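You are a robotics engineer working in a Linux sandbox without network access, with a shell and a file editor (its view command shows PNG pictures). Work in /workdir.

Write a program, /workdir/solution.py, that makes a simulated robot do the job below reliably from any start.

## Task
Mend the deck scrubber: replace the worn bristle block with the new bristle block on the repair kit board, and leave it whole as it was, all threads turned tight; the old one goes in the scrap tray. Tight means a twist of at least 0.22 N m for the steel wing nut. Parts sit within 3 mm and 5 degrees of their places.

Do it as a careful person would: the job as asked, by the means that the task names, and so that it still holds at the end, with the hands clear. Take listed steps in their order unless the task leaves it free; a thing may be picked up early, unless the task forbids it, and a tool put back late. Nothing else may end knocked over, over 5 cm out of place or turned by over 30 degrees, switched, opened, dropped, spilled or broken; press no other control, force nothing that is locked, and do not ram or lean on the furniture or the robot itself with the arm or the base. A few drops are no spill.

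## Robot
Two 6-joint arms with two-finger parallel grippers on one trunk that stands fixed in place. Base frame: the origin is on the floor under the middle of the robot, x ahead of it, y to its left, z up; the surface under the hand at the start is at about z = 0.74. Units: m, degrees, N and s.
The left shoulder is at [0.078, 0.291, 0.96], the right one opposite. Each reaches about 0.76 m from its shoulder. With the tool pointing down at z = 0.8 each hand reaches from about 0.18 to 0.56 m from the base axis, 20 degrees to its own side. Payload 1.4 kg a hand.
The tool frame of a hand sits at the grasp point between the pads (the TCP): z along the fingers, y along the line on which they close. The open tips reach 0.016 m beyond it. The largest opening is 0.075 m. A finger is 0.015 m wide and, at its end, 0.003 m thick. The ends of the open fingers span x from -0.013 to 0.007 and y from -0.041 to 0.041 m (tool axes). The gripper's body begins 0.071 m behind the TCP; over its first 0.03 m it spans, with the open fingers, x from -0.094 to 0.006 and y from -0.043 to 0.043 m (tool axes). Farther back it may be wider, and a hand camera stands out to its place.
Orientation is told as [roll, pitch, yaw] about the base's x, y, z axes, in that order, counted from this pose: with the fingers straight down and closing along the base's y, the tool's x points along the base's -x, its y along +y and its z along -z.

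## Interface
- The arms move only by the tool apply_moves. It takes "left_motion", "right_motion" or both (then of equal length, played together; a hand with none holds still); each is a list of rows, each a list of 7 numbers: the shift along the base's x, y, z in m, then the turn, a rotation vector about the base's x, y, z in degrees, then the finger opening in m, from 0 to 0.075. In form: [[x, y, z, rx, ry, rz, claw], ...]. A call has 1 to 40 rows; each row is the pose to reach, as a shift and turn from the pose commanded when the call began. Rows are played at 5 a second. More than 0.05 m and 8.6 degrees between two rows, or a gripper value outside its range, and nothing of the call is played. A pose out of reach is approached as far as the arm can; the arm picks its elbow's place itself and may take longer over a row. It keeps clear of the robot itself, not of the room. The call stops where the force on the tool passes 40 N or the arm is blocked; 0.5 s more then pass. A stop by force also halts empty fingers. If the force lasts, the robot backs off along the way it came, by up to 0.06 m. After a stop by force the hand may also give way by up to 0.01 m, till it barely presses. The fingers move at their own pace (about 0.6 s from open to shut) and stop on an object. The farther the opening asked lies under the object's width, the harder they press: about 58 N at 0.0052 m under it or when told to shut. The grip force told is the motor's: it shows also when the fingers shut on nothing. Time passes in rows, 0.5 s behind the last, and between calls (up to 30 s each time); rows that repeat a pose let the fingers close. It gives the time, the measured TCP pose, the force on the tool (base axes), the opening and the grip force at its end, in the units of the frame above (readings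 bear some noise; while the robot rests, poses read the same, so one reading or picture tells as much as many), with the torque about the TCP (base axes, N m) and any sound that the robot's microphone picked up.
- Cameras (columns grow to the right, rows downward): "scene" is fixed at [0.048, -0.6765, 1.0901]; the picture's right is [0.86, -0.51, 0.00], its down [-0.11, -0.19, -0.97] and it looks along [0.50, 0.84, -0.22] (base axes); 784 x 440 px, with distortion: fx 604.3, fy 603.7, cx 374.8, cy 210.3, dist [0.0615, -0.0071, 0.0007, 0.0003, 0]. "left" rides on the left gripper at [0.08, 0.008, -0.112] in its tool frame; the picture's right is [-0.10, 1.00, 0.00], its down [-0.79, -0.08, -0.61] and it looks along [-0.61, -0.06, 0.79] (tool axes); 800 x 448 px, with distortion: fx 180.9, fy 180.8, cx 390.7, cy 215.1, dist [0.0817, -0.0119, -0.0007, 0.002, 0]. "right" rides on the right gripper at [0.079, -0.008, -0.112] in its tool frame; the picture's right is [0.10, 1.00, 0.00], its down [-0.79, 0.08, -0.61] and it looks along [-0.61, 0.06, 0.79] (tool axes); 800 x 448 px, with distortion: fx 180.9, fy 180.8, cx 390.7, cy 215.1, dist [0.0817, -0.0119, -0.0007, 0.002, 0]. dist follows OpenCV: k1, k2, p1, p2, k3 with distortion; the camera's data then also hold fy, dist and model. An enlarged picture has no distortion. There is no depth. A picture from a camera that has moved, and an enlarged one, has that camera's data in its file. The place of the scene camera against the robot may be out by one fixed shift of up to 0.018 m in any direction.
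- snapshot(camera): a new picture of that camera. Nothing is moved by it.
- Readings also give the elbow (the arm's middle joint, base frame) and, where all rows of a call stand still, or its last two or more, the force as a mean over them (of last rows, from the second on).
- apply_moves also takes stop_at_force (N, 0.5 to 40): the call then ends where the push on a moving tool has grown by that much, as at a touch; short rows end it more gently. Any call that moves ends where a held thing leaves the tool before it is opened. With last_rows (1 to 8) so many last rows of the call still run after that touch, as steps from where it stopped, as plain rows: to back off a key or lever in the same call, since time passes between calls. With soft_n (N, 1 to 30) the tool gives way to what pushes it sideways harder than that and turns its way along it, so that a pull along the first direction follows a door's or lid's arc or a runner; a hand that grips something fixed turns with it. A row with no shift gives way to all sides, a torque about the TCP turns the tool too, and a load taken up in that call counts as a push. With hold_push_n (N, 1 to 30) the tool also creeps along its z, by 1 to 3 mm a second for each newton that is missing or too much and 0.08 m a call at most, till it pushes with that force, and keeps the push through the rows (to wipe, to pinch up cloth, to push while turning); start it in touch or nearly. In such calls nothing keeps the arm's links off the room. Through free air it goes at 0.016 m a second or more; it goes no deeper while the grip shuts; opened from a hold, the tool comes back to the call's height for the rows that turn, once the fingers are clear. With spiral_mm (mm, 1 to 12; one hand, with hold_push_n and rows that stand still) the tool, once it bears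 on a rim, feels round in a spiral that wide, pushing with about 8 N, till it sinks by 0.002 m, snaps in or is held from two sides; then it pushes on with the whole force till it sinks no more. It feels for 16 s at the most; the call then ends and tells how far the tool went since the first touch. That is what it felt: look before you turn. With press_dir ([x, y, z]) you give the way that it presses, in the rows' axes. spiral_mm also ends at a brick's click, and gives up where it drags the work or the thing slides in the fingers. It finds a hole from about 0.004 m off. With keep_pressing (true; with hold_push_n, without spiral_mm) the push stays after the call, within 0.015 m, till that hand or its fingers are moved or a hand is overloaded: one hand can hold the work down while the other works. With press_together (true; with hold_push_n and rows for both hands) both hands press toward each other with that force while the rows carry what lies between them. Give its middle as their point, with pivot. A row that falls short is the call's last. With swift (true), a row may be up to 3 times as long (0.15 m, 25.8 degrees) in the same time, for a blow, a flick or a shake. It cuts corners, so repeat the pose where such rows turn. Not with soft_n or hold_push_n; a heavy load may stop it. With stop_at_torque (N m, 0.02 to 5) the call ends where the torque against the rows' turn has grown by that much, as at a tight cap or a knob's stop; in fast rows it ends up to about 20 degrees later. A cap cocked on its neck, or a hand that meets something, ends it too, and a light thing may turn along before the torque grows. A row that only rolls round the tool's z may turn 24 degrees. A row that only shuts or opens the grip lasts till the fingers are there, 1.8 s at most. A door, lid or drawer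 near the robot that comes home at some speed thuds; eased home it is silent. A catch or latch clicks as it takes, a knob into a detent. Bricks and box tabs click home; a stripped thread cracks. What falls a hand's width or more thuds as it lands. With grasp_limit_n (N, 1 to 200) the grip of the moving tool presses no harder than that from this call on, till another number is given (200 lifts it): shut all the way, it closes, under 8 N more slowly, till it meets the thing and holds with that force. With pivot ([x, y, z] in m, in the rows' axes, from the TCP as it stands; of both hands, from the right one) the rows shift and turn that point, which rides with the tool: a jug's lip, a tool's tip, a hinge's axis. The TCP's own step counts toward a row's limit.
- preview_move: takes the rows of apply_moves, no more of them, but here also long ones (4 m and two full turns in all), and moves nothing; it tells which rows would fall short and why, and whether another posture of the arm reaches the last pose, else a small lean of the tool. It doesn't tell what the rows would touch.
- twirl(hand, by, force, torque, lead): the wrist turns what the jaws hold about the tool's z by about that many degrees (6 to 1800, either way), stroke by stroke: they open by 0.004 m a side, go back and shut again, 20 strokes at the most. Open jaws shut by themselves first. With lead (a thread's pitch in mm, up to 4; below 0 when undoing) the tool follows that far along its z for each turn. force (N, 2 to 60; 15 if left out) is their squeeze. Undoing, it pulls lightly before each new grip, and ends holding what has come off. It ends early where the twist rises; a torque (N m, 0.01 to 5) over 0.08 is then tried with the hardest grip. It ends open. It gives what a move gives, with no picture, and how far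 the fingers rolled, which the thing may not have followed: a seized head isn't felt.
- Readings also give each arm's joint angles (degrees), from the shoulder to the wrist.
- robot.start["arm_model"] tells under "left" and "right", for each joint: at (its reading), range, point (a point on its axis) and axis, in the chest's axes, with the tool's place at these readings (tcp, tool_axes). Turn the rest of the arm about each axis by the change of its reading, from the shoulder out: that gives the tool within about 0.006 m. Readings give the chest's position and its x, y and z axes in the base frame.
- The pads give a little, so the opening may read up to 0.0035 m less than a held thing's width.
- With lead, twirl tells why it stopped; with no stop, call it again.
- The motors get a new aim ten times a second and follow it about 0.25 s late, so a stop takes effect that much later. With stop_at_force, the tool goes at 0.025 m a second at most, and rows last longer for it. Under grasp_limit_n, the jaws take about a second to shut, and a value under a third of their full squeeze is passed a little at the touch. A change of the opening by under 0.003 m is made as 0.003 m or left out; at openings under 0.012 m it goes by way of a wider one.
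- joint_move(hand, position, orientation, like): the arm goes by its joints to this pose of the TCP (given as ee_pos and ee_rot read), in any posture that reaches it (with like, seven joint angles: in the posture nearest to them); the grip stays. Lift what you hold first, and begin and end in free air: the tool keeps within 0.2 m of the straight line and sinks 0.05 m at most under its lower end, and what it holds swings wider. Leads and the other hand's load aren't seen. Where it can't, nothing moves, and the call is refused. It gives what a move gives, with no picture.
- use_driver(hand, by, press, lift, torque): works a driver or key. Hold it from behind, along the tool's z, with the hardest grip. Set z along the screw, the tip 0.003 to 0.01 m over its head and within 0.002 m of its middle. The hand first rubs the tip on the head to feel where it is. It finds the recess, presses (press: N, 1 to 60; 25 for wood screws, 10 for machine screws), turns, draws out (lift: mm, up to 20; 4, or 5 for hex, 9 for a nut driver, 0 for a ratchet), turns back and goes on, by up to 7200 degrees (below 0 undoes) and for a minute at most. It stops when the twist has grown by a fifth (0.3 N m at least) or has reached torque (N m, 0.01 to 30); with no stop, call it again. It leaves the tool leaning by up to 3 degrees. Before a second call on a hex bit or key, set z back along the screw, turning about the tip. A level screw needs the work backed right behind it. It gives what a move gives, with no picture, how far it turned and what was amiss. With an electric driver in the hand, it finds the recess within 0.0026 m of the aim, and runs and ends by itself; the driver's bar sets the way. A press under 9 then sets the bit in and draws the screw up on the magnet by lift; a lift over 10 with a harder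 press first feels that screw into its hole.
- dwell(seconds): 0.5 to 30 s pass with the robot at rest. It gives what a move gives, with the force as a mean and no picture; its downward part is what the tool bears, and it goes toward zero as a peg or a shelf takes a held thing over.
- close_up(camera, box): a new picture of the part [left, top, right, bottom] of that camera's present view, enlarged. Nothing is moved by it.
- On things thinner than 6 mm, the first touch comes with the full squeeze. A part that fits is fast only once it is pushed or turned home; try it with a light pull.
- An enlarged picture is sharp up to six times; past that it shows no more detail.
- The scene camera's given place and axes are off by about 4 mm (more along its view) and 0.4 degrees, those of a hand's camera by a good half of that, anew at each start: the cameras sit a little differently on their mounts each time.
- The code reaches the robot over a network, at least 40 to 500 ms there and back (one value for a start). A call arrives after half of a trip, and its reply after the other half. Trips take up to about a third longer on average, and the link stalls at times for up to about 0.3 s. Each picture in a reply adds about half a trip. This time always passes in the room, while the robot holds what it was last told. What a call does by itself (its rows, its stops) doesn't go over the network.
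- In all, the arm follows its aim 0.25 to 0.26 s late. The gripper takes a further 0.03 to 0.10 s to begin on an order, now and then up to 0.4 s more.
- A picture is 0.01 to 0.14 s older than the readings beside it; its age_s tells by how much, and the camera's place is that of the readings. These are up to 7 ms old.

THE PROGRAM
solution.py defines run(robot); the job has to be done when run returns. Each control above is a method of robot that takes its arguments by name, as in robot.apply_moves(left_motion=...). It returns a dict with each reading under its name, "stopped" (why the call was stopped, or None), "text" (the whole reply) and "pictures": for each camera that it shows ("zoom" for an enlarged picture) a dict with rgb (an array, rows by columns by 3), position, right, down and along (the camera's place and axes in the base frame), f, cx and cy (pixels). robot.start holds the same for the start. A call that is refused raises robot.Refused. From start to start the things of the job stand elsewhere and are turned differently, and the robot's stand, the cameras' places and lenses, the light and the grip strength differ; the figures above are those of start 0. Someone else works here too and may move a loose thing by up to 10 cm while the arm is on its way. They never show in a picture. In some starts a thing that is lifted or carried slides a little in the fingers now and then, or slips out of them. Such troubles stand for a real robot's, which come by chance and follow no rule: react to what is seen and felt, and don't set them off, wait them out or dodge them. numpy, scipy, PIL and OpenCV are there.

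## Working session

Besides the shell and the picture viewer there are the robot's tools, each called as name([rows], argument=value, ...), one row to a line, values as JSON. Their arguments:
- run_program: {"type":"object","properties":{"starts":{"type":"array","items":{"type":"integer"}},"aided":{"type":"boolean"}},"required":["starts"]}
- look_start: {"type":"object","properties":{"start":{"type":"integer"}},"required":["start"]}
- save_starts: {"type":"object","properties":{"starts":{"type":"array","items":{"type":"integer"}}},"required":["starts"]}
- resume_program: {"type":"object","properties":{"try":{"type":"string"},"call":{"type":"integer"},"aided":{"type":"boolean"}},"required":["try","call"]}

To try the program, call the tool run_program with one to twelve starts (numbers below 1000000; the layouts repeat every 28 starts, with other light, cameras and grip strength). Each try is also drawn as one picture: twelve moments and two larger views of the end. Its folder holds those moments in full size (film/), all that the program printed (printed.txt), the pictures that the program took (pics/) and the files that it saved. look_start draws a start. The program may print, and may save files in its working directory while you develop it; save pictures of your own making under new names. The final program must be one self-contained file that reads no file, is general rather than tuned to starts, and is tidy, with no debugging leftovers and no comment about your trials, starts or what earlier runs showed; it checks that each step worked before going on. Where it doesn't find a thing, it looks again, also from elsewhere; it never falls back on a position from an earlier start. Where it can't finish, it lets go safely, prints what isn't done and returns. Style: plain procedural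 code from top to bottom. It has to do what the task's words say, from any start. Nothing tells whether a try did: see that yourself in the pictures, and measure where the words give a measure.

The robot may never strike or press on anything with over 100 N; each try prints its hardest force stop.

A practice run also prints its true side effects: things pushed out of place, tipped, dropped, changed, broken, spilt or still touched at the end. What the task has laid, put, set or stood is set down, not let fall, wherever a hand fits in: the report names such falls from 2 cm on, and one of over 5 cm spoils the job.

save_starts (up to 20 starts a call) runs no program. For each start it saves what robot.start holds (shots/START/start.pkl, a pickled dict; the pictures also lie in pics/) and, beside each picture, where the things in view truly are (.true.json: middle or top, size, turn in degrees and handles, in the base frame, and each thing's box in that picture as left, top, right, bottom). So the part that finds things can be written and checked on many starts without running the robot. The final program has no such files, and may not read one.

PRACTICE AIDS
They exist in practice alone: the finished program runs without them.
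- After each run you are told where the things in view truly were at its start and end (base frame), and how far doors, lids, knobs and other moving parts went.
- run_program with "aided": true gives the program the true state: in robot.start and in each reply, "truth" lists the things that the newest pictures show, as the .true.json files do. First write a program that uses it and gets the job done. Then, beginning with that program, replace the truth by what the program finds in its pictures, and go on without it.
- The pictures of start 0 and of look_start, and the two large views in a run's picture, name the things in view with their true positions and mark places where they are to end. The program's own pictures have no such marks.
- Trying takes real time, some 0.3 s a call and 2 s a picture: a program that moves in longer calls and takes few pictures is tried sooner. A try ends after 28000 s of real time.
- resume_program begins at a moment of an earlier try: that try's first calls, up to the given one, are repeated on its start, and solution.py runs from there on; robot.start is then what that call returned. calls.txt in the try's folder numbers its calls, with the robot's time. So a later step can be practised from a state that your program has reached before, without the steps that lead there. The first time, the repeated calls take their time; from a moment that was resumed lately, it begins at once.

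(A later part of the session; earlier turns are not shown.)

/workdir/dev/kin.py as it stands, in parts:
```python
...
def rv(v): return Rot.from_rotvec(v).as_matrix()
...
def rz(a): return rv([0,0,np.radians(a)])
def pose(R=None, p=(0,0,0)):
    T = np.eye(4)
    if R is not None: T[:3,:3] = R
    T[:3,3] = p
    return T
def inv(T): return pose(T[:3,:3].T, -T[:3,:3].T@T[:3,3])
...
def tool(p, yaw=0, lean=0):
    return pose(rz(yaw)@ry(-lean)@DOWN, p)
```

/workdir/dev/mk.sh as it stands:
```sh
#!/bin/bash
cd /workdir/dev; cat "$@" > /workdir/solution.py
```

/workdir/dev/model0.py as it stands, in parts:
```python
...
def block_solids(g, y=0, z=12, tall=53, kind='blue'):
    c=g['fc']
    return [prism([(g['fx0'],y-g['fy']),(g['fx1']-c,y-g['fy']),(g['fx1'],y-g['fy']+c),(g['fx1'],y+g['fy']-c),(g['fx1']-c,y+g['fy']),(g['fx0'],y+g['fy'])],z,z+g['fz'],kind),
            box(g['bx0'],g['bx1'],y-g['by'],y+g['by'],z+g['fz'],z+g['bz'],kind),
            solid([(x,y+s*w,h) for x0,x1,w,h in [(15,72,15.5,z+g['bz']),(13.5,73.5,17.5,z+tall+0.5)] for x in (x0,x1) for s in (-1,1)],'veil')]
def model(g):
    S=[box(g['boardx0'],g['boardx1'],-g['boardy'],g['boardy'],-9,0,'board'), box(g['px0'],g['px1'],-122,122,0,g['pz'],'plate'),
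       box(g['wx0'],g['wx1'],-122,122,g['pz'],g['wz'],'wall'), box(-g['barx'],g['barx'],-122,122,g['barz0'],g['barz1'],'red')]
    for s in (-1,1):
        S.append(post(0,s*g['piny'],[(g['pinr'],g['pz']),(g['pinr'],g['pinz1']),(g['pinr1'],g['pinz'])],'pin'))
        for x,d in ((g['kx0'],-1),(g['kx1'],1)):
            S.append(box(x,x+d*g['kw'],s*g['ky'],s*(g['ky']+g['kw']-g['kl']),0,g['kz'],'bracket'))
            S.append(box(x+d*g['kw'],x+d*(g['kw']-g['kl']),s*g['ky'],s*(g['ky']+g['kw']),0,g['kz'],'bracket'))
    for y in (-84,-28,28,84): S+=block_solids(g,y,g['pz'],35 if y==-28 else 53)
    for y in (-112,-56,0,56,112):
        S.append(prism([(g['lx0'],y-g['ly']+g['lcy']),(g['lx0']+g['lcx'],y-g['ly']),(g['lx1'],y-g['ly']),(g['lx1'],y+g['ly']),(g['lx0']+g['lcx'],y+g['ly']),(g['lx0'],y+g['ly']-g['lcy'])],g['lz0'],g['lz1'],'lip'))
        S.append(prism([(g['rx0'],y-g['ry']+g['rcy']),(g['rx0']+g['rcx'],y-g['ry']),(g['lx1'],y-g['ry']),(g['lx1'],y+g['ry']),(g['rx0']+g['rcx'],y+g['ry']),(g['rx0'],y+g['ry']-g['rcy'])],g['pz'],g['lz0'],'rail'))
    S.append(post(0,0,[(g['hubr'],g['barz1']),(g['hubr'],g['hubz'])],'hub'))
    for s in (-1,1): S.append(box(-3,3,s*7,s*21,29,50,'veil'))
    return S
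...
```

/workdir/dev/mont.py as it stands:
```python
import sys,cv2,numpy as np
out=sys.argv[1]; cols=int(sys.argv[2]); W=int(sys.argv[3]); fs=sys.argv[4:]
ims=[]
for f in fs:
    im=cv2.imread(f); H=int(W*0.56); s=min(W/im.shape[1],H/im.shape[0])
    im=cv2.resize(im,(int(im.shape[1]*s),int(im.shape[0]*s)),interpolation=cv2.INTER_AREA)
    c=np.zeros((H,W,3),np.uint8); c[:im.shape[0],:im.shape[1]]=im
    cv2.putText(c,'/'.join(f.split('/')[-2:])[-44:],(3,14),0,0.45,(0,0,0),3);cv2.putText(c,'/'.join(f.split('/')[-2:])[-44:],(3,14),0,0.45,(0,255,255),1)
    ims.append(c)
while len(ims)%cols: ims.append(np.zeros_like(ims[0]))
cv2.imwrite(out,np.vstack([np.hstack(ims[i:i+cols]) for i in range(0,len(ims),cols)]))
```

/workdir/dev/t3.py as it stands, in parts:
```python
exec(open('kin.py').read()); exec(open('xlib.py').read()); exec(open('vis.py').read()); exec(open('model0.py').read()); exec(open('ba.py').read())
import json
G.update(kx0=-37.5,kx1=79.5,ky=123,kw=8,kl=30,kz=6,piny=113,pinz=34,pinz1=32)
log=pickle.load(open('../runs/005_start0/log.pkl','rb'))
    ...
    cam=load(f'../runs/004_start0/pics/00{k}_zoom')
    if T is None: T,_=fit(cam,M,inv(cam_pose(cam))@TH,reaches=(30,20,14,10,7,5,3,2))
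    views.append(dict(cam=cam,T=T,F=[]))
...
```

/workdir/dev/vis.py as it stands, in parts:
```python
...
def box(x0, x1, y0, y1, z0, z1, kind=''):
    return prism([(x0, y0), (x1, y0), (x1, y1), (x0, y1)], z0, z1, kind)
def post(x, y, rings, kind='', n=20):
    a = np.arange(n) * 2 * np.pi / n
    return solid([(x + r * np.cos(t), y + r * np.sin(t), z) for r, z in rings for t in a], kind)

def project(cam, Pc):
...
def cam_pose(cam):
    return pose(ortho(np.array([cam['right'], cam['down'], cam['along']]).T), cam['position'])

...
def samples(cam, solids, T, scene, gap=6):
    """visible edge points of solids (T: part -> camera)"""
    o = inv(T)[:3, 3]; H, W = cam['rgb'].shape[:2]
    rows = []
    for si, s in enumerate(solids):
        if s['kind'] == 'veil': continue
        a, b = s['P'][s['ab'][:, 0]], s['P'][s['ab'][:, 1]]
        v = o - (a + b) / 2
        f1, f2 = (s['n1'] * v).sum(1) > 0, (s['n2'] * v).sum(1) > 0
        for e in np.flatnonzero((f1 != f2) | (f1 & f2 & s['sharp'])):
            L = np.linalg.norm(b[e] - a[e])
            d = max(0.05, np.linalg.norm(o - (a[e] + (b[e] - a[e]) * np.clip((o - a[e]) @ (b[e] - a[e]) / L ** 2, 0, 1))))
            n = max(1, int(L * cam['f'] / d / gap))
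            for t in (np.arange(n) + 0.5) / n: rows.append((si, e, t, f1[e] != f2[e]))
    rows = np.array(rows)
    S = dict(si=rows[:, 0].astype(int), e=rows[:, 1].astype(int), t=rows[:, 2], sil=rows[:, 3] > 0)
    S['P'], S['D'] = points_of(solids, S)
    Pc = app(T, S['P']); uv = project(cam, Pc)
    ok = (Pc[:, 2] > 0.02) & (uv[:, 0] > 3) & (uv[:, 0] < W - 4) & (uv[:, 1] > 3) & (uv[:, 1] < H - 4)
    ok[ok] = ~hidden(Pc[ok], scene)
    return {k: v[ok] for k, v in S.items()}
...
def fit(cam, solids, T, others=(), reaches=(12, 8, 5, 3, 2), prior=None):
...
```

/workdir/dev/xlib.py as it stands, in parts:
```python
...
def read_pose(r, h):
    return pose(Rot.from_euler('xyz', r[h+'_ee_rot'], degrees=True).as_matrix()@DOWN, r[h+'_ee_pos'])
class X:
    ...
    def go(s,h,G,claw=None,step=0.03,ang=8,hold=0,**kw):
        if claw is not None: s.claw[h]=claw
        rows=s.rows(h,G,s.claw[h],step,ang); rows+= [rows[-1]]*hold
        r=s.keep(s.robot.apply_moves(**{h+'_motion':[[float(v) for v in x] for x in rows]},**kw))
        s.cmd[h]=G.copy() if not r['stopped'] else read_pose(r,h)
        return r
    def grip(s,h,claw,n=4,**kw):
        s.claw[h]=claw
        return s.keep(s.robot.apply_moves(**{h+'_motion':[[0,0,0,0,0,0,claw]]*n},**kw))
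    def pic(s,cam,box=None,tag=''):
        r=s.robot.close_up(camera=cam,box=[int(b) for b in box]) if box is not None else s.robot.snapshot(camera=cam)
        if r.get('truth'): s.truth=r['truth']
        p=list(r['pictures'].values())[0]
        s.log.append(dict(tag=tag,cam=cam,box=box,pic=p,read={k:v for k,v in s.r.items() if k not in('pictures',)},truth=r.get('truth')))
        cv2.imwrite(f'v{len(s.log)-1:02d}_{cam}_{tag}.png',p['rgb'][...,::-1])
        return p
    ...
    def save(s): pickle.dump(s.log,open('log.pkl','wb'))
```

View /workdir/pics/o16.png

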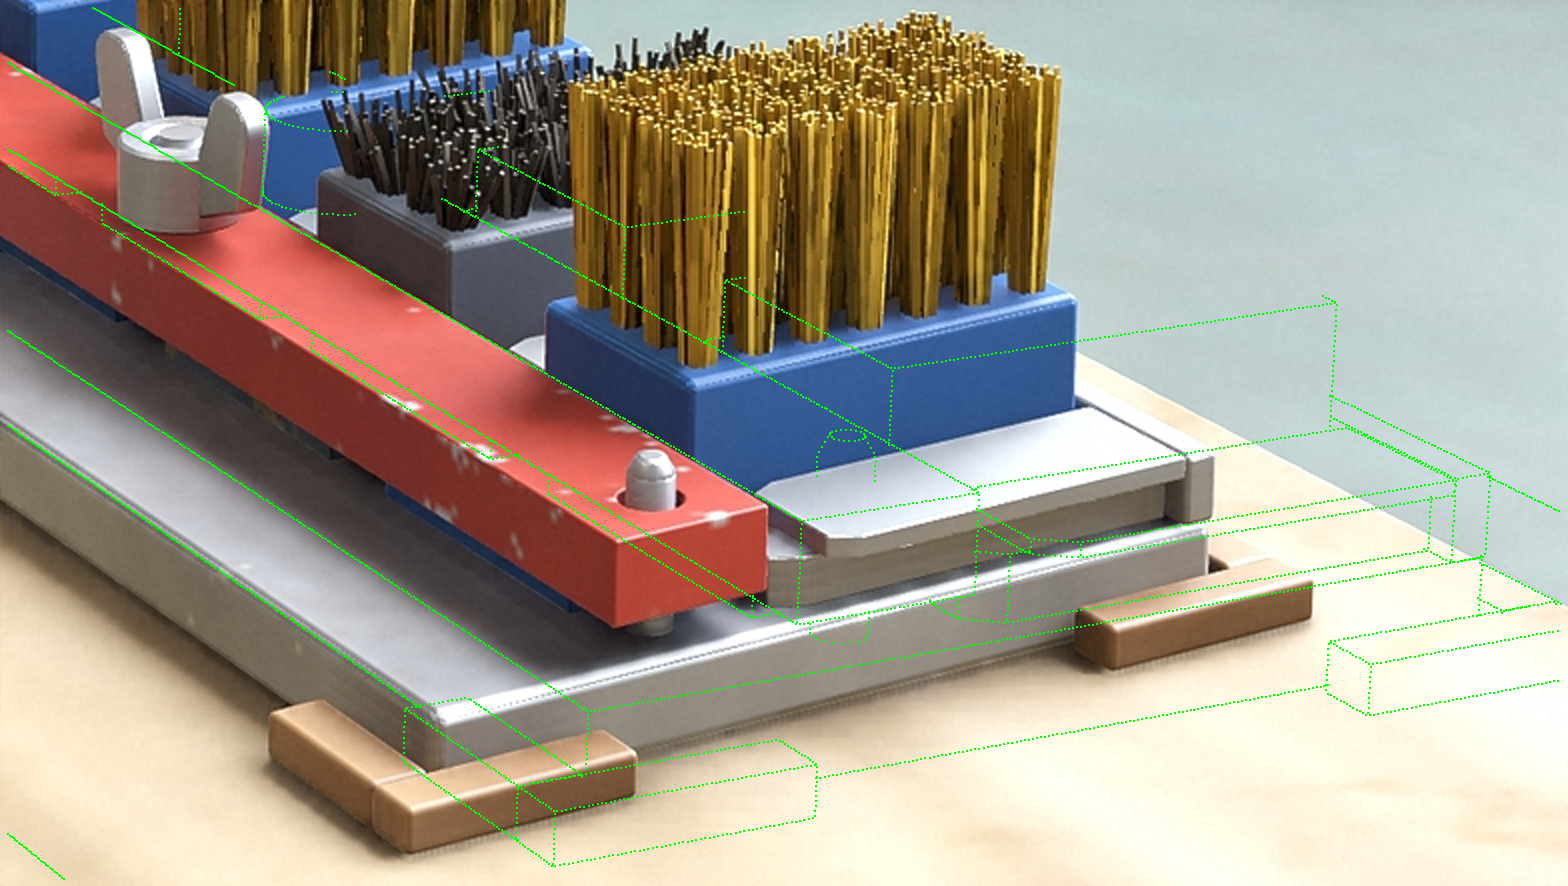

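View /workdir/pics/o3.png

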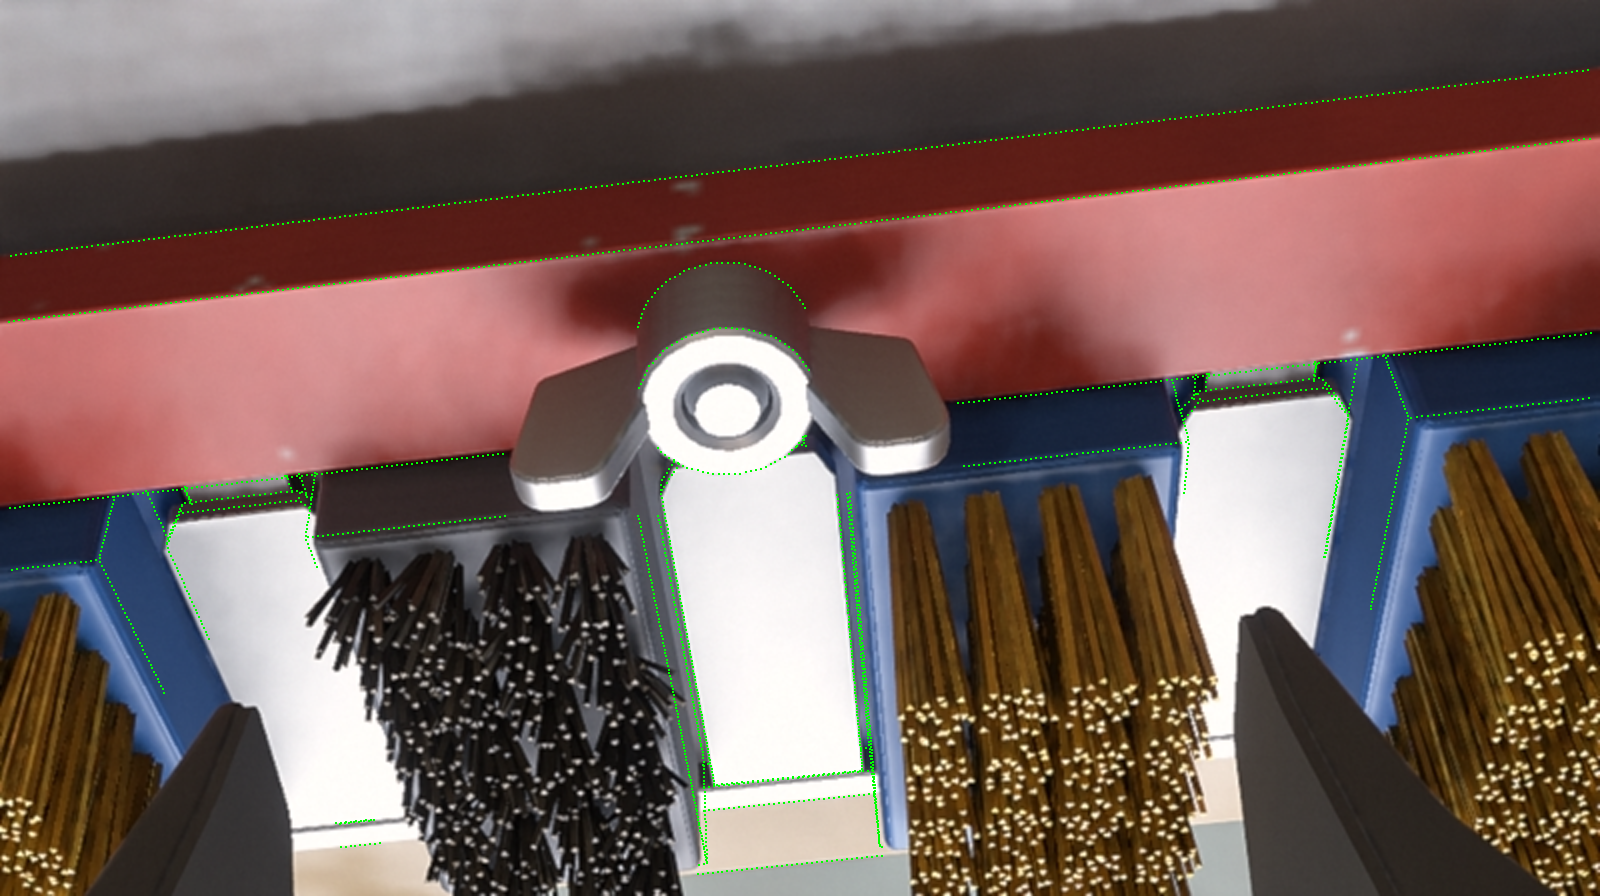

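```bash
cd /workdir; python3 dev/mont.py pics/m.png 4 480 $(for s in $(seq 1 27); do echo shots/$s/pics/000_scene.png; done); python3 dev/mont.py pics/m2.png 4 480 $(for s in 1 2 3 4 5 9 11 16 19 22 24 27; do echo shots/$s/pics/000_left.png shots/$s/pics/000_right.png; done)
```

```text
(no output)
```

View /workdir/pics/m.png

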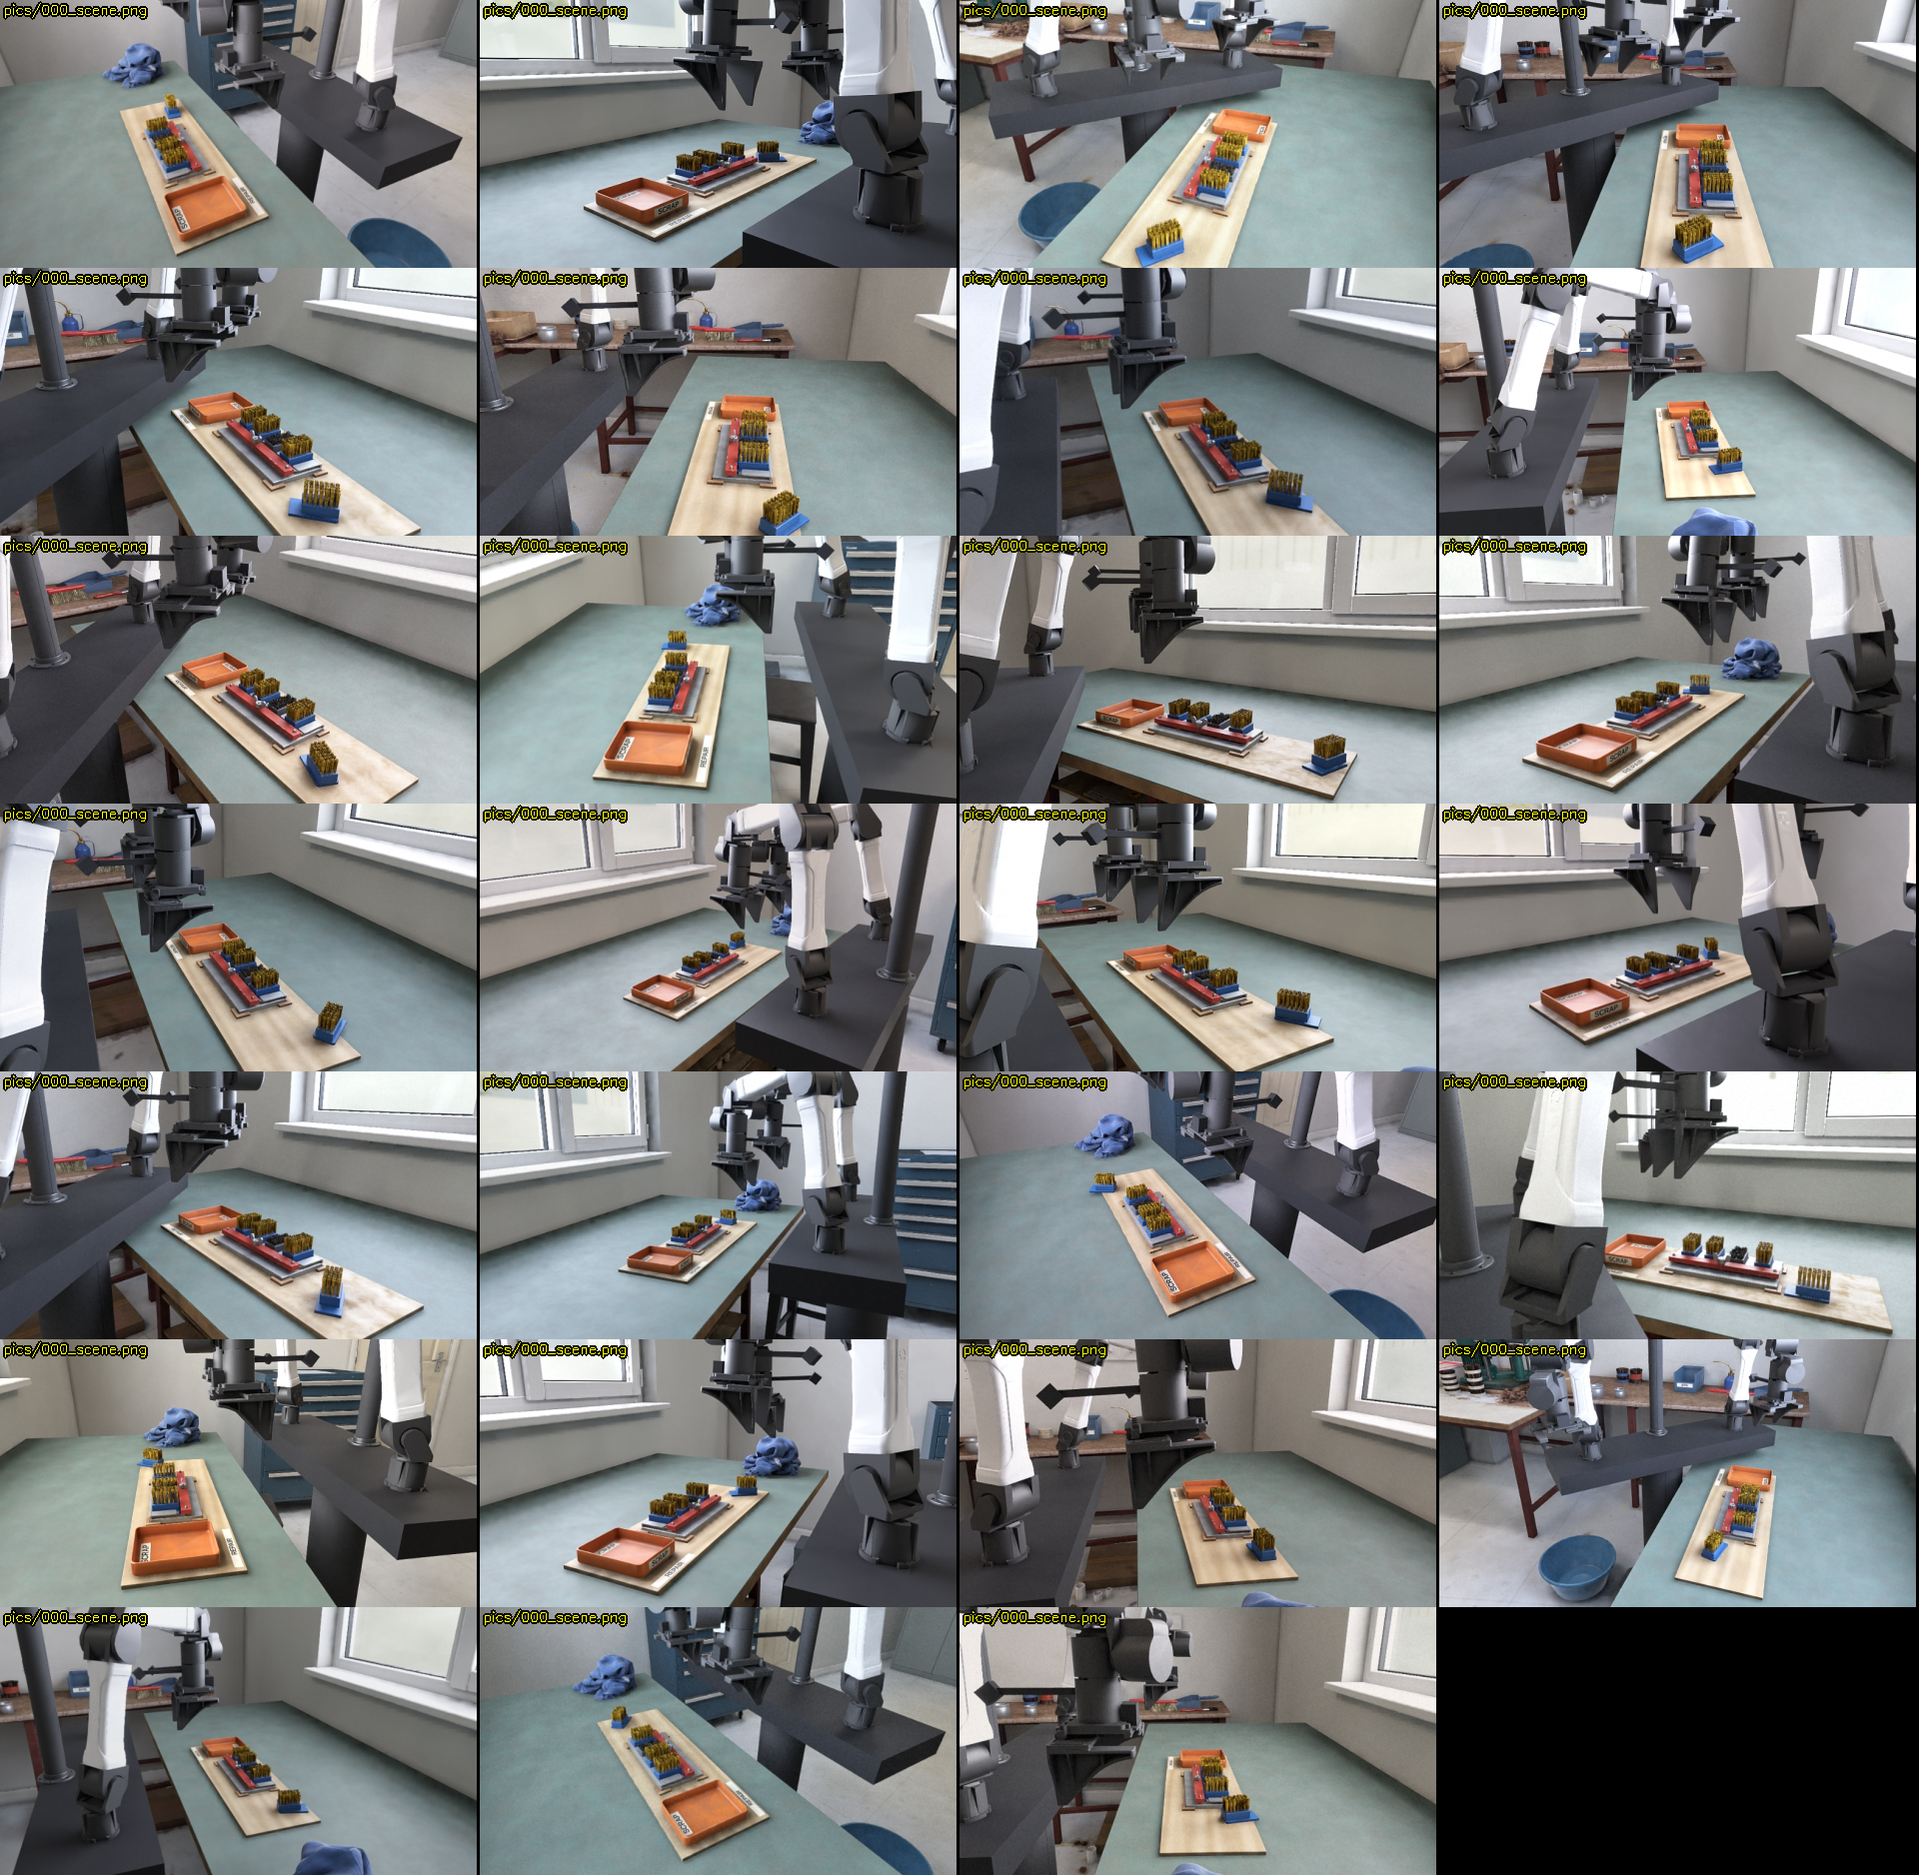

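View /workdir/pics/m2.png

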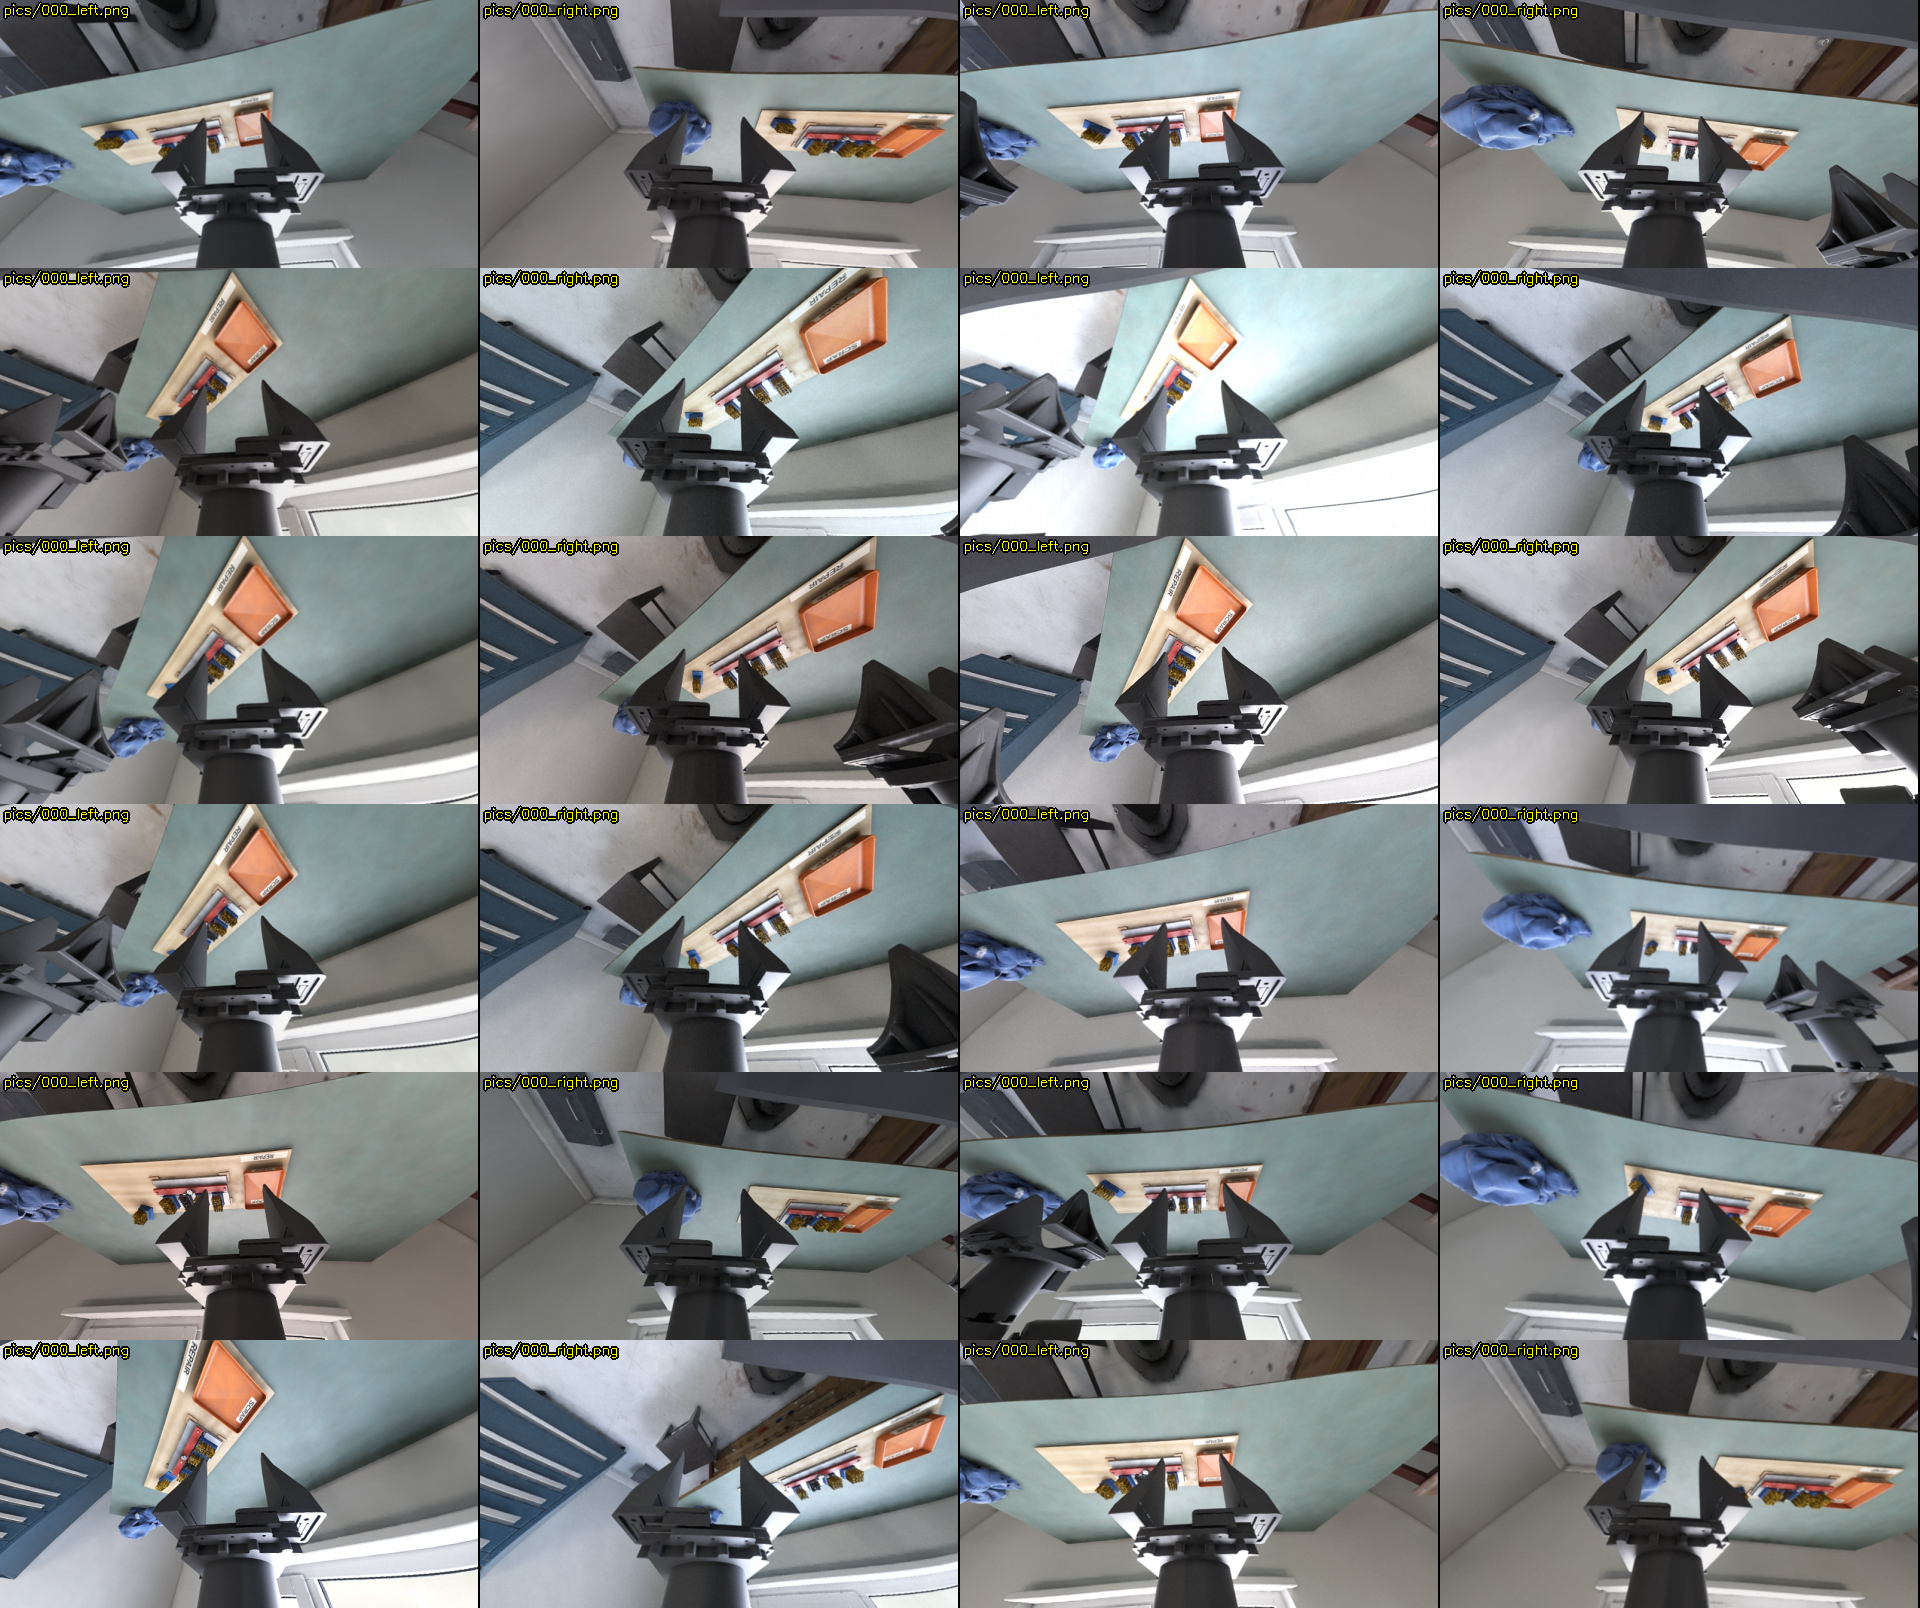

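```bash
cd /workdir/dev; cat > col.py <<'E'
HUES = dict(red=(358, 12, 0.22, 1.1), orange=(21, 11, 0.42, 1.1), gold=(43, 12, 0.55, 1.1), blue=(216, 16, 0.38, 1.1), wood=(38, 24, 0.06, 0.48))
def tint(cam, name):
    if name not in cam:
        if 'hsv' not in cam:
            cam['hsv'] = cv2.cvtColor(cv2.GaussianBlur(cam['rgb'].astype(np.float32) / 255, (0, 0), 0.8), cv2.COLOR_RGB2HSV)
        h, s, v = cv2.split(cam['hsv'])
        hue, width, low, high = HUES[name]
        ramp = lambda x: np.clip(x + 0.5, 0, 1)
        cam[name] = ramp((width - np.abs((h - hue + 180) % 360 - 180)) / 6) * ramp((s - low) / 0.1) * ramp((high - s) / 0.1) * ramp((v - 0.12) / 0.06)
    return cam[name]
def lookup(img, uv):
    H, W = img.shape
    u, v = np.rint(uv[..., 0]).astype(int), np.rint(uv[..., 1]).astype(int)
    return np.where((u >= 0) & (u < W) & (v >= 0) & (v < H), img[np.clip(v, 0, H - 1), np.clip(u, 0, W - 1)], 0)
def rendered(cam, scene, step=8):
    """kind of the nearest solid along a grid of rays"""
    H, W = cam['rgb'].shape[:2]
    u, v = np.meshgrid(np.arange(step / 2, W, step), np.arange(step / 2, H, step))
    D = np.stack([(u.ravel() - cam['cx']) / cam['f'], (v.ravel() - cam['cy']) / cam['f'], np.ones(u.size)], 1)
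    depth = np.full(len(D), 9.0); kind = np.full(len(D), '', object)
    for solids, T in scene:
        Ti = inv(T); o = Ti[:3, 3]; d = D @ Ti[:3, :3].T
        for s in solids:
            n = s['planes'][:, :3]
            den = d @ n.T
            t = -(n @ o + s['planes'][:, 3]) / np.where(np.abs(den) < 1e-12, 1e-12, den)
            t0 = np.where(den < 0, t, 0).max(1); t1 = np.where(den >= 0, t, 9).min(1)
            hit = (np.maximum(t0, 0) < t1) & (t0 < depth)
            depth[hit] = t0[hit]; kind[hit] = s['kind']
    return D, kind
def aim(cam, solids, T, others=(), span=7.0):
    D, kind = rendered(cam, [(solids, T)] + list(others))
    groups = []
    for name in ('red', 'blue', 'gold', 'orange'):
        d = D[kind == name]
        if len(d) >= 5: groups.append((tint(cam, name), d[np.linspace(0, len(d) - 1, min(len(d), 90)).astype(int)]))
    R = np.eye(3)
    for reach, roll in ((span, 5), (span / 6, 2)):
        g = np.linspace(-reach, reach, 19); w = np.stack(np.meshgrid(g, g, np.linspace(-roll, roll, 5)), -1).reshape(-1, 3)
        Rs = rv(np.radians(w)) @ R
        score = sum(lookup(img, project(cam, d @ Rs.transpose(0, 2, 1))).mean(1) for img, d in groups)
        R = Rs[(score - 0.002 * np.linalg.norm(w, axis=1)).argmax()]
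    return pose(R) @ T
E
python3 - <<'E'
import re
s=open('model0.py').read()
s=s.replace("for s in (-1,1)],'veil')]\ndef model","for s in (-1,1)],'gold' if tall>40 else 'veil')]\ndef model")
s=s.replace("35 if y==-28 else 53)","35 if y==-28 else 53,'grey' if y==-28 else 'blue')")
s=s.replace("    S.append(post(0,0,[(g['hubr']","    S.append(box(-47,105,174,296,0,29,'orange'))\n    S.append(post(0,0,[(g['hubr']")
open('model0.py','w').write(s)
s=open('vis.py').read()
s=s.replace("if s['kind'] == 'veil': continue","if s['kind'] in ('veil', 'gold', 'orange'): continue")
open('vis.py','w').write(s)
s=open('t3.py').read()
s=s.replace("exec(open('ba.py').read())","exec(open('ba.py').read()); exec(open('col.py').read())")
s=s.replace("T,_=fit(cam,M,inv(cam_pose(cam))@TH,reaches","T,_=fit(cam,M,aim(cam,M,inv(cam_pose(cam))@TH,span=2.5),reaches")
s=s.replace("G.update(kx0=-37.5,kx1=79.5,ky=123,kw=8,kl=30,kz=6,piny=113,pinz=34,pinz1=32)","G.update(kx0=-37.5,kx1=80,ky=123.5,kw=8,kl=31,kz=6,piny=113,pinz=33.5,pinz1=31.5,px0=-36,wx0=74,wz=21,bx0=13.5,bx1=72.5,by=17,bz=24,lz0=19,lz1=21,ly=9.7)")
open('t3.py','w').write(s)
E
python3 t3.py
```

```text
reach 6 med [0.6  0.41 0.5  0.68 1.14 0.5  0.46 0.49 0.64 0.48 0.61 0.54 0.7  0.52 0.46 0.63 1.32 0.46]
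reach 5 med [0.43 0.34 0.37 0.62 0.81 0.4  0.43 0.36 0.5  0.46 0.64 0.4  0.51 0.51 0.48 0.49 0.67 0.39]
reach 4 med [0.38 0.27 0.32 0.51 0.62 0.35 0.4  0.35 0.48 0.41 0.6  0.34 0.44 0.46 0.44 0.49 0.56 0.26]
reach 3 med [0.34 0.23 0.3  0.48 0.53 0.37 0.33 0.36 0.52 0.39 0.57 0.31 0.43 0.4  0.41 0.45 0.44 0.19]
reach 3 med [0.34 0.22 0.25 0.46 0.46 0.36 0.31 0.35 0.52 0.42 0.58 0.29 0.41 0.38 0.39 0.44 0.41 0.21]
reach 2 med [0.3  0.21 0.25 0.39 0.37 0.34 0.29 0.34 0.52 0.42 0.56 0.27 0.41 0.38 0.38 0.39 0.42 0.22]
reach 2 med [0.3  0.2  0.24 0.39 0.35 0.33 0.28 0.33 0.52 0.41 0.53 0.27 0.4  0.35 0.36 0.36 0.41 0.23]
px0=-35.83(0.02), px1=77.61(0.12), pz=11.19(0.02), wx0=74.01(0.05), wx1=78.73(0.05), wz=21.01(0.06), barz0=16.92(0.03), barz1=27.85(0.03), piny=113.02(0.03), pinr=3.02(0.04), pinz=33.12(0.05), pinz1=31.04(0.16), pinr1=1.92(0.03), bx0=13.78(0.02), bx1=72.93(0.05), by=16.43(0.01), bz=23.91(0.03), lx0=21.11(0.03), lx1=74.06(0.05), ly=9.72(0.01), lcx=3.86(0.12), lcy=2.10(0.06), lz0=18.13(0.04), lz1=20.88(0.03), rx0=14.12(0.07), ry=5.81(0.04), rcx=4.24(0.16), rcy=2.97(0.15), boardx0=-91.14(0.04), boardx1=117.97(0.07), kx0=-37.44(0.03), kx1=80.30(0.06), ky=123.65(0.03), kw=7.55(0.03), kl=31.44(0.04), kz=5.35(0.03), hubr=8.54(0.02), hubz=38.42(0.06)
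```

View /workdir/pics/o16.png

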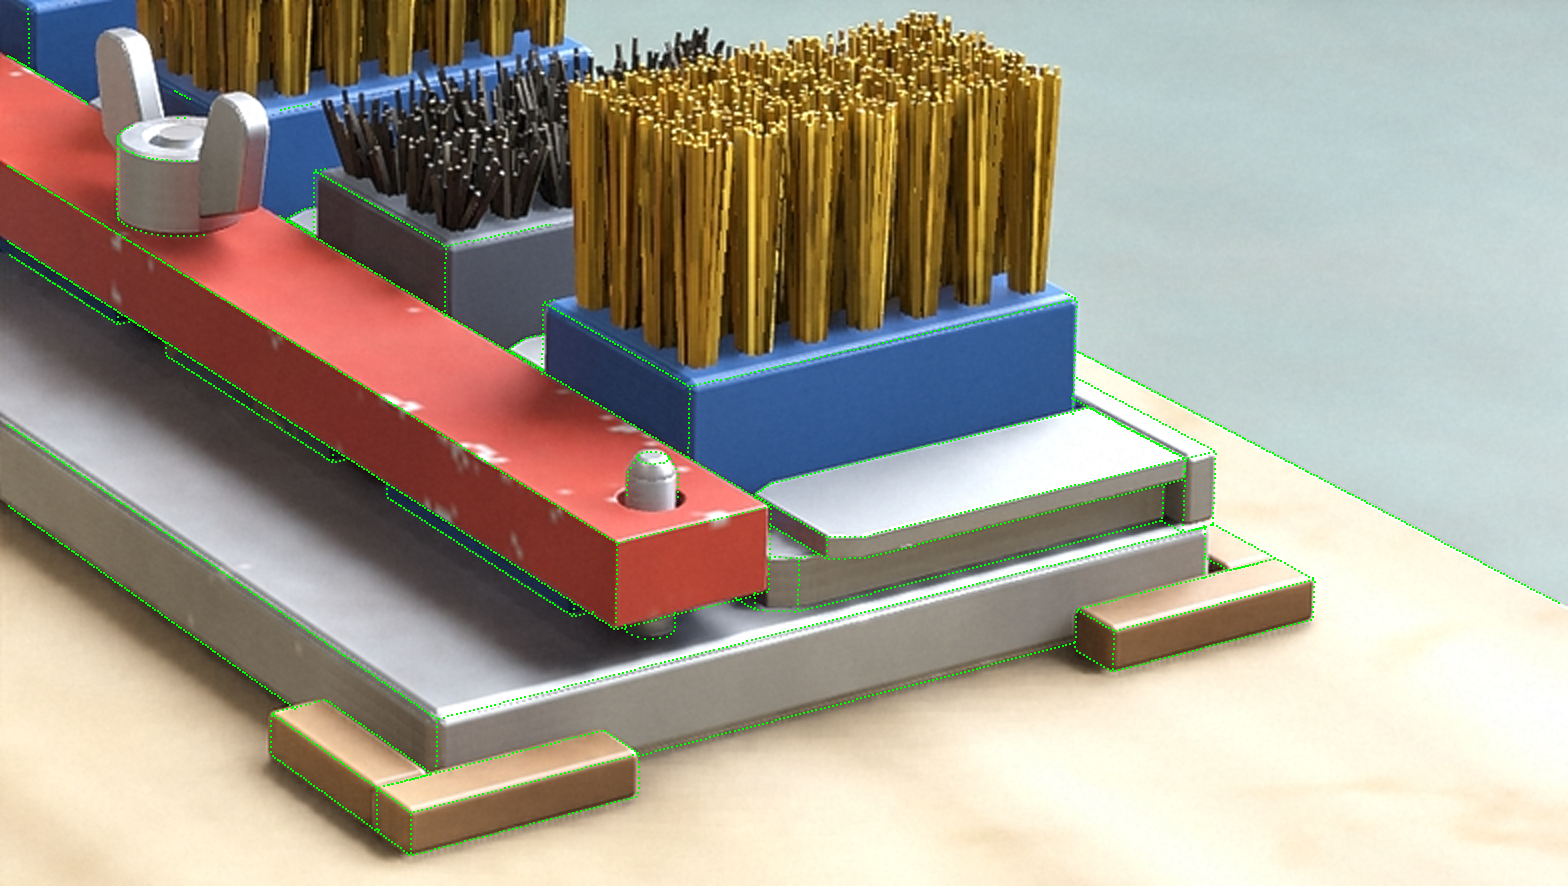

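```bash
cd /workdir/dev; cat >> xlib.py <<'E'
def true_frame(truth):
    t=[t for t in truth if t['name']=='steel wing nut'][0]; b=[t for t in truth if t['name']=='clamp bar'][0]
    return pose(rz(b['yaw']+90),(b['centre'][0],b['centre'][1],0.749))
def mm(x,y,z): return np.array([x,y,z])/1000
E
cat > e4.py <<'E'
def run(robot):
    x=X(robot); TH=true_frame(x.truth)
    print(TH)
    park={'left':tool((0.3,0.33,0.93),0,10),'right':tool((0.3,-0.33,0.93),0,10)}
    for h in ('left','right'): x.go(h,park[h])
    rng=np.random.default_rng(1)
    for h in ('left','right'):
        sg=1 if h=='left' else -1
        B=np.degrees(np.arctan2(TH[1,0],TH[0,0]))
        def at(p,yaw,lean,tag,**kw):
            x.cmd[h]=read_pose(x.r,h) if np.abs(read_pose(x.r,h)-x.cmd[h]).max()>0.02 else x.cmd[h]
            x.go(h,TH@tool(mm(*p),yaw,lean),hold=1,**kw)
            x.pic(h,[220,70,560,260],tag); x.log[-1]['cmd']=x.cmd[h].copy(); x.log[-1]['TH']=TH
        at((-30,0,120),-20*sg,15,'a')
        for w in (0.075,0.04,0.017,0.0,0.075):
            x.grip(h,w,3); x.pic(h,[315,150,465,234],f'f{int(w*1000)}')
        for lean in (5,15,25,35,25,15,5): at((-30,0,105),-20*sg,lean,f'lean{lean}')
        for yaw in (-80,-55,-30,0,30,0,-30): at((-15,0,105),yaw*sg-(B/2 if h=='left' else 0),20,f'yaw{yaw}')
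        p=np.array([-20.,0,100])
        for d in [(0,0,0),(0,1,0),(0,2,0),(0,4,0),(0,8,0),(0,7,0),(0,6,0),(0,4,0),(0,0,0),(1,0,0),(3,0,0),(8,0,0),(7,0,0),(5,0,0),(0,0,0),(0,0,-1),(0,0,-3),(0,0,-8),(0,0,-7),(0,0,-5),(0,0,0)]:
            at(p+d,-20*sg,20,'s%d_%d_%d'%d)
        x.go(h,park[h])
    x.save()
E
./mk.sh kin.py xlib.py e4.py
```

```text
(no output)
```

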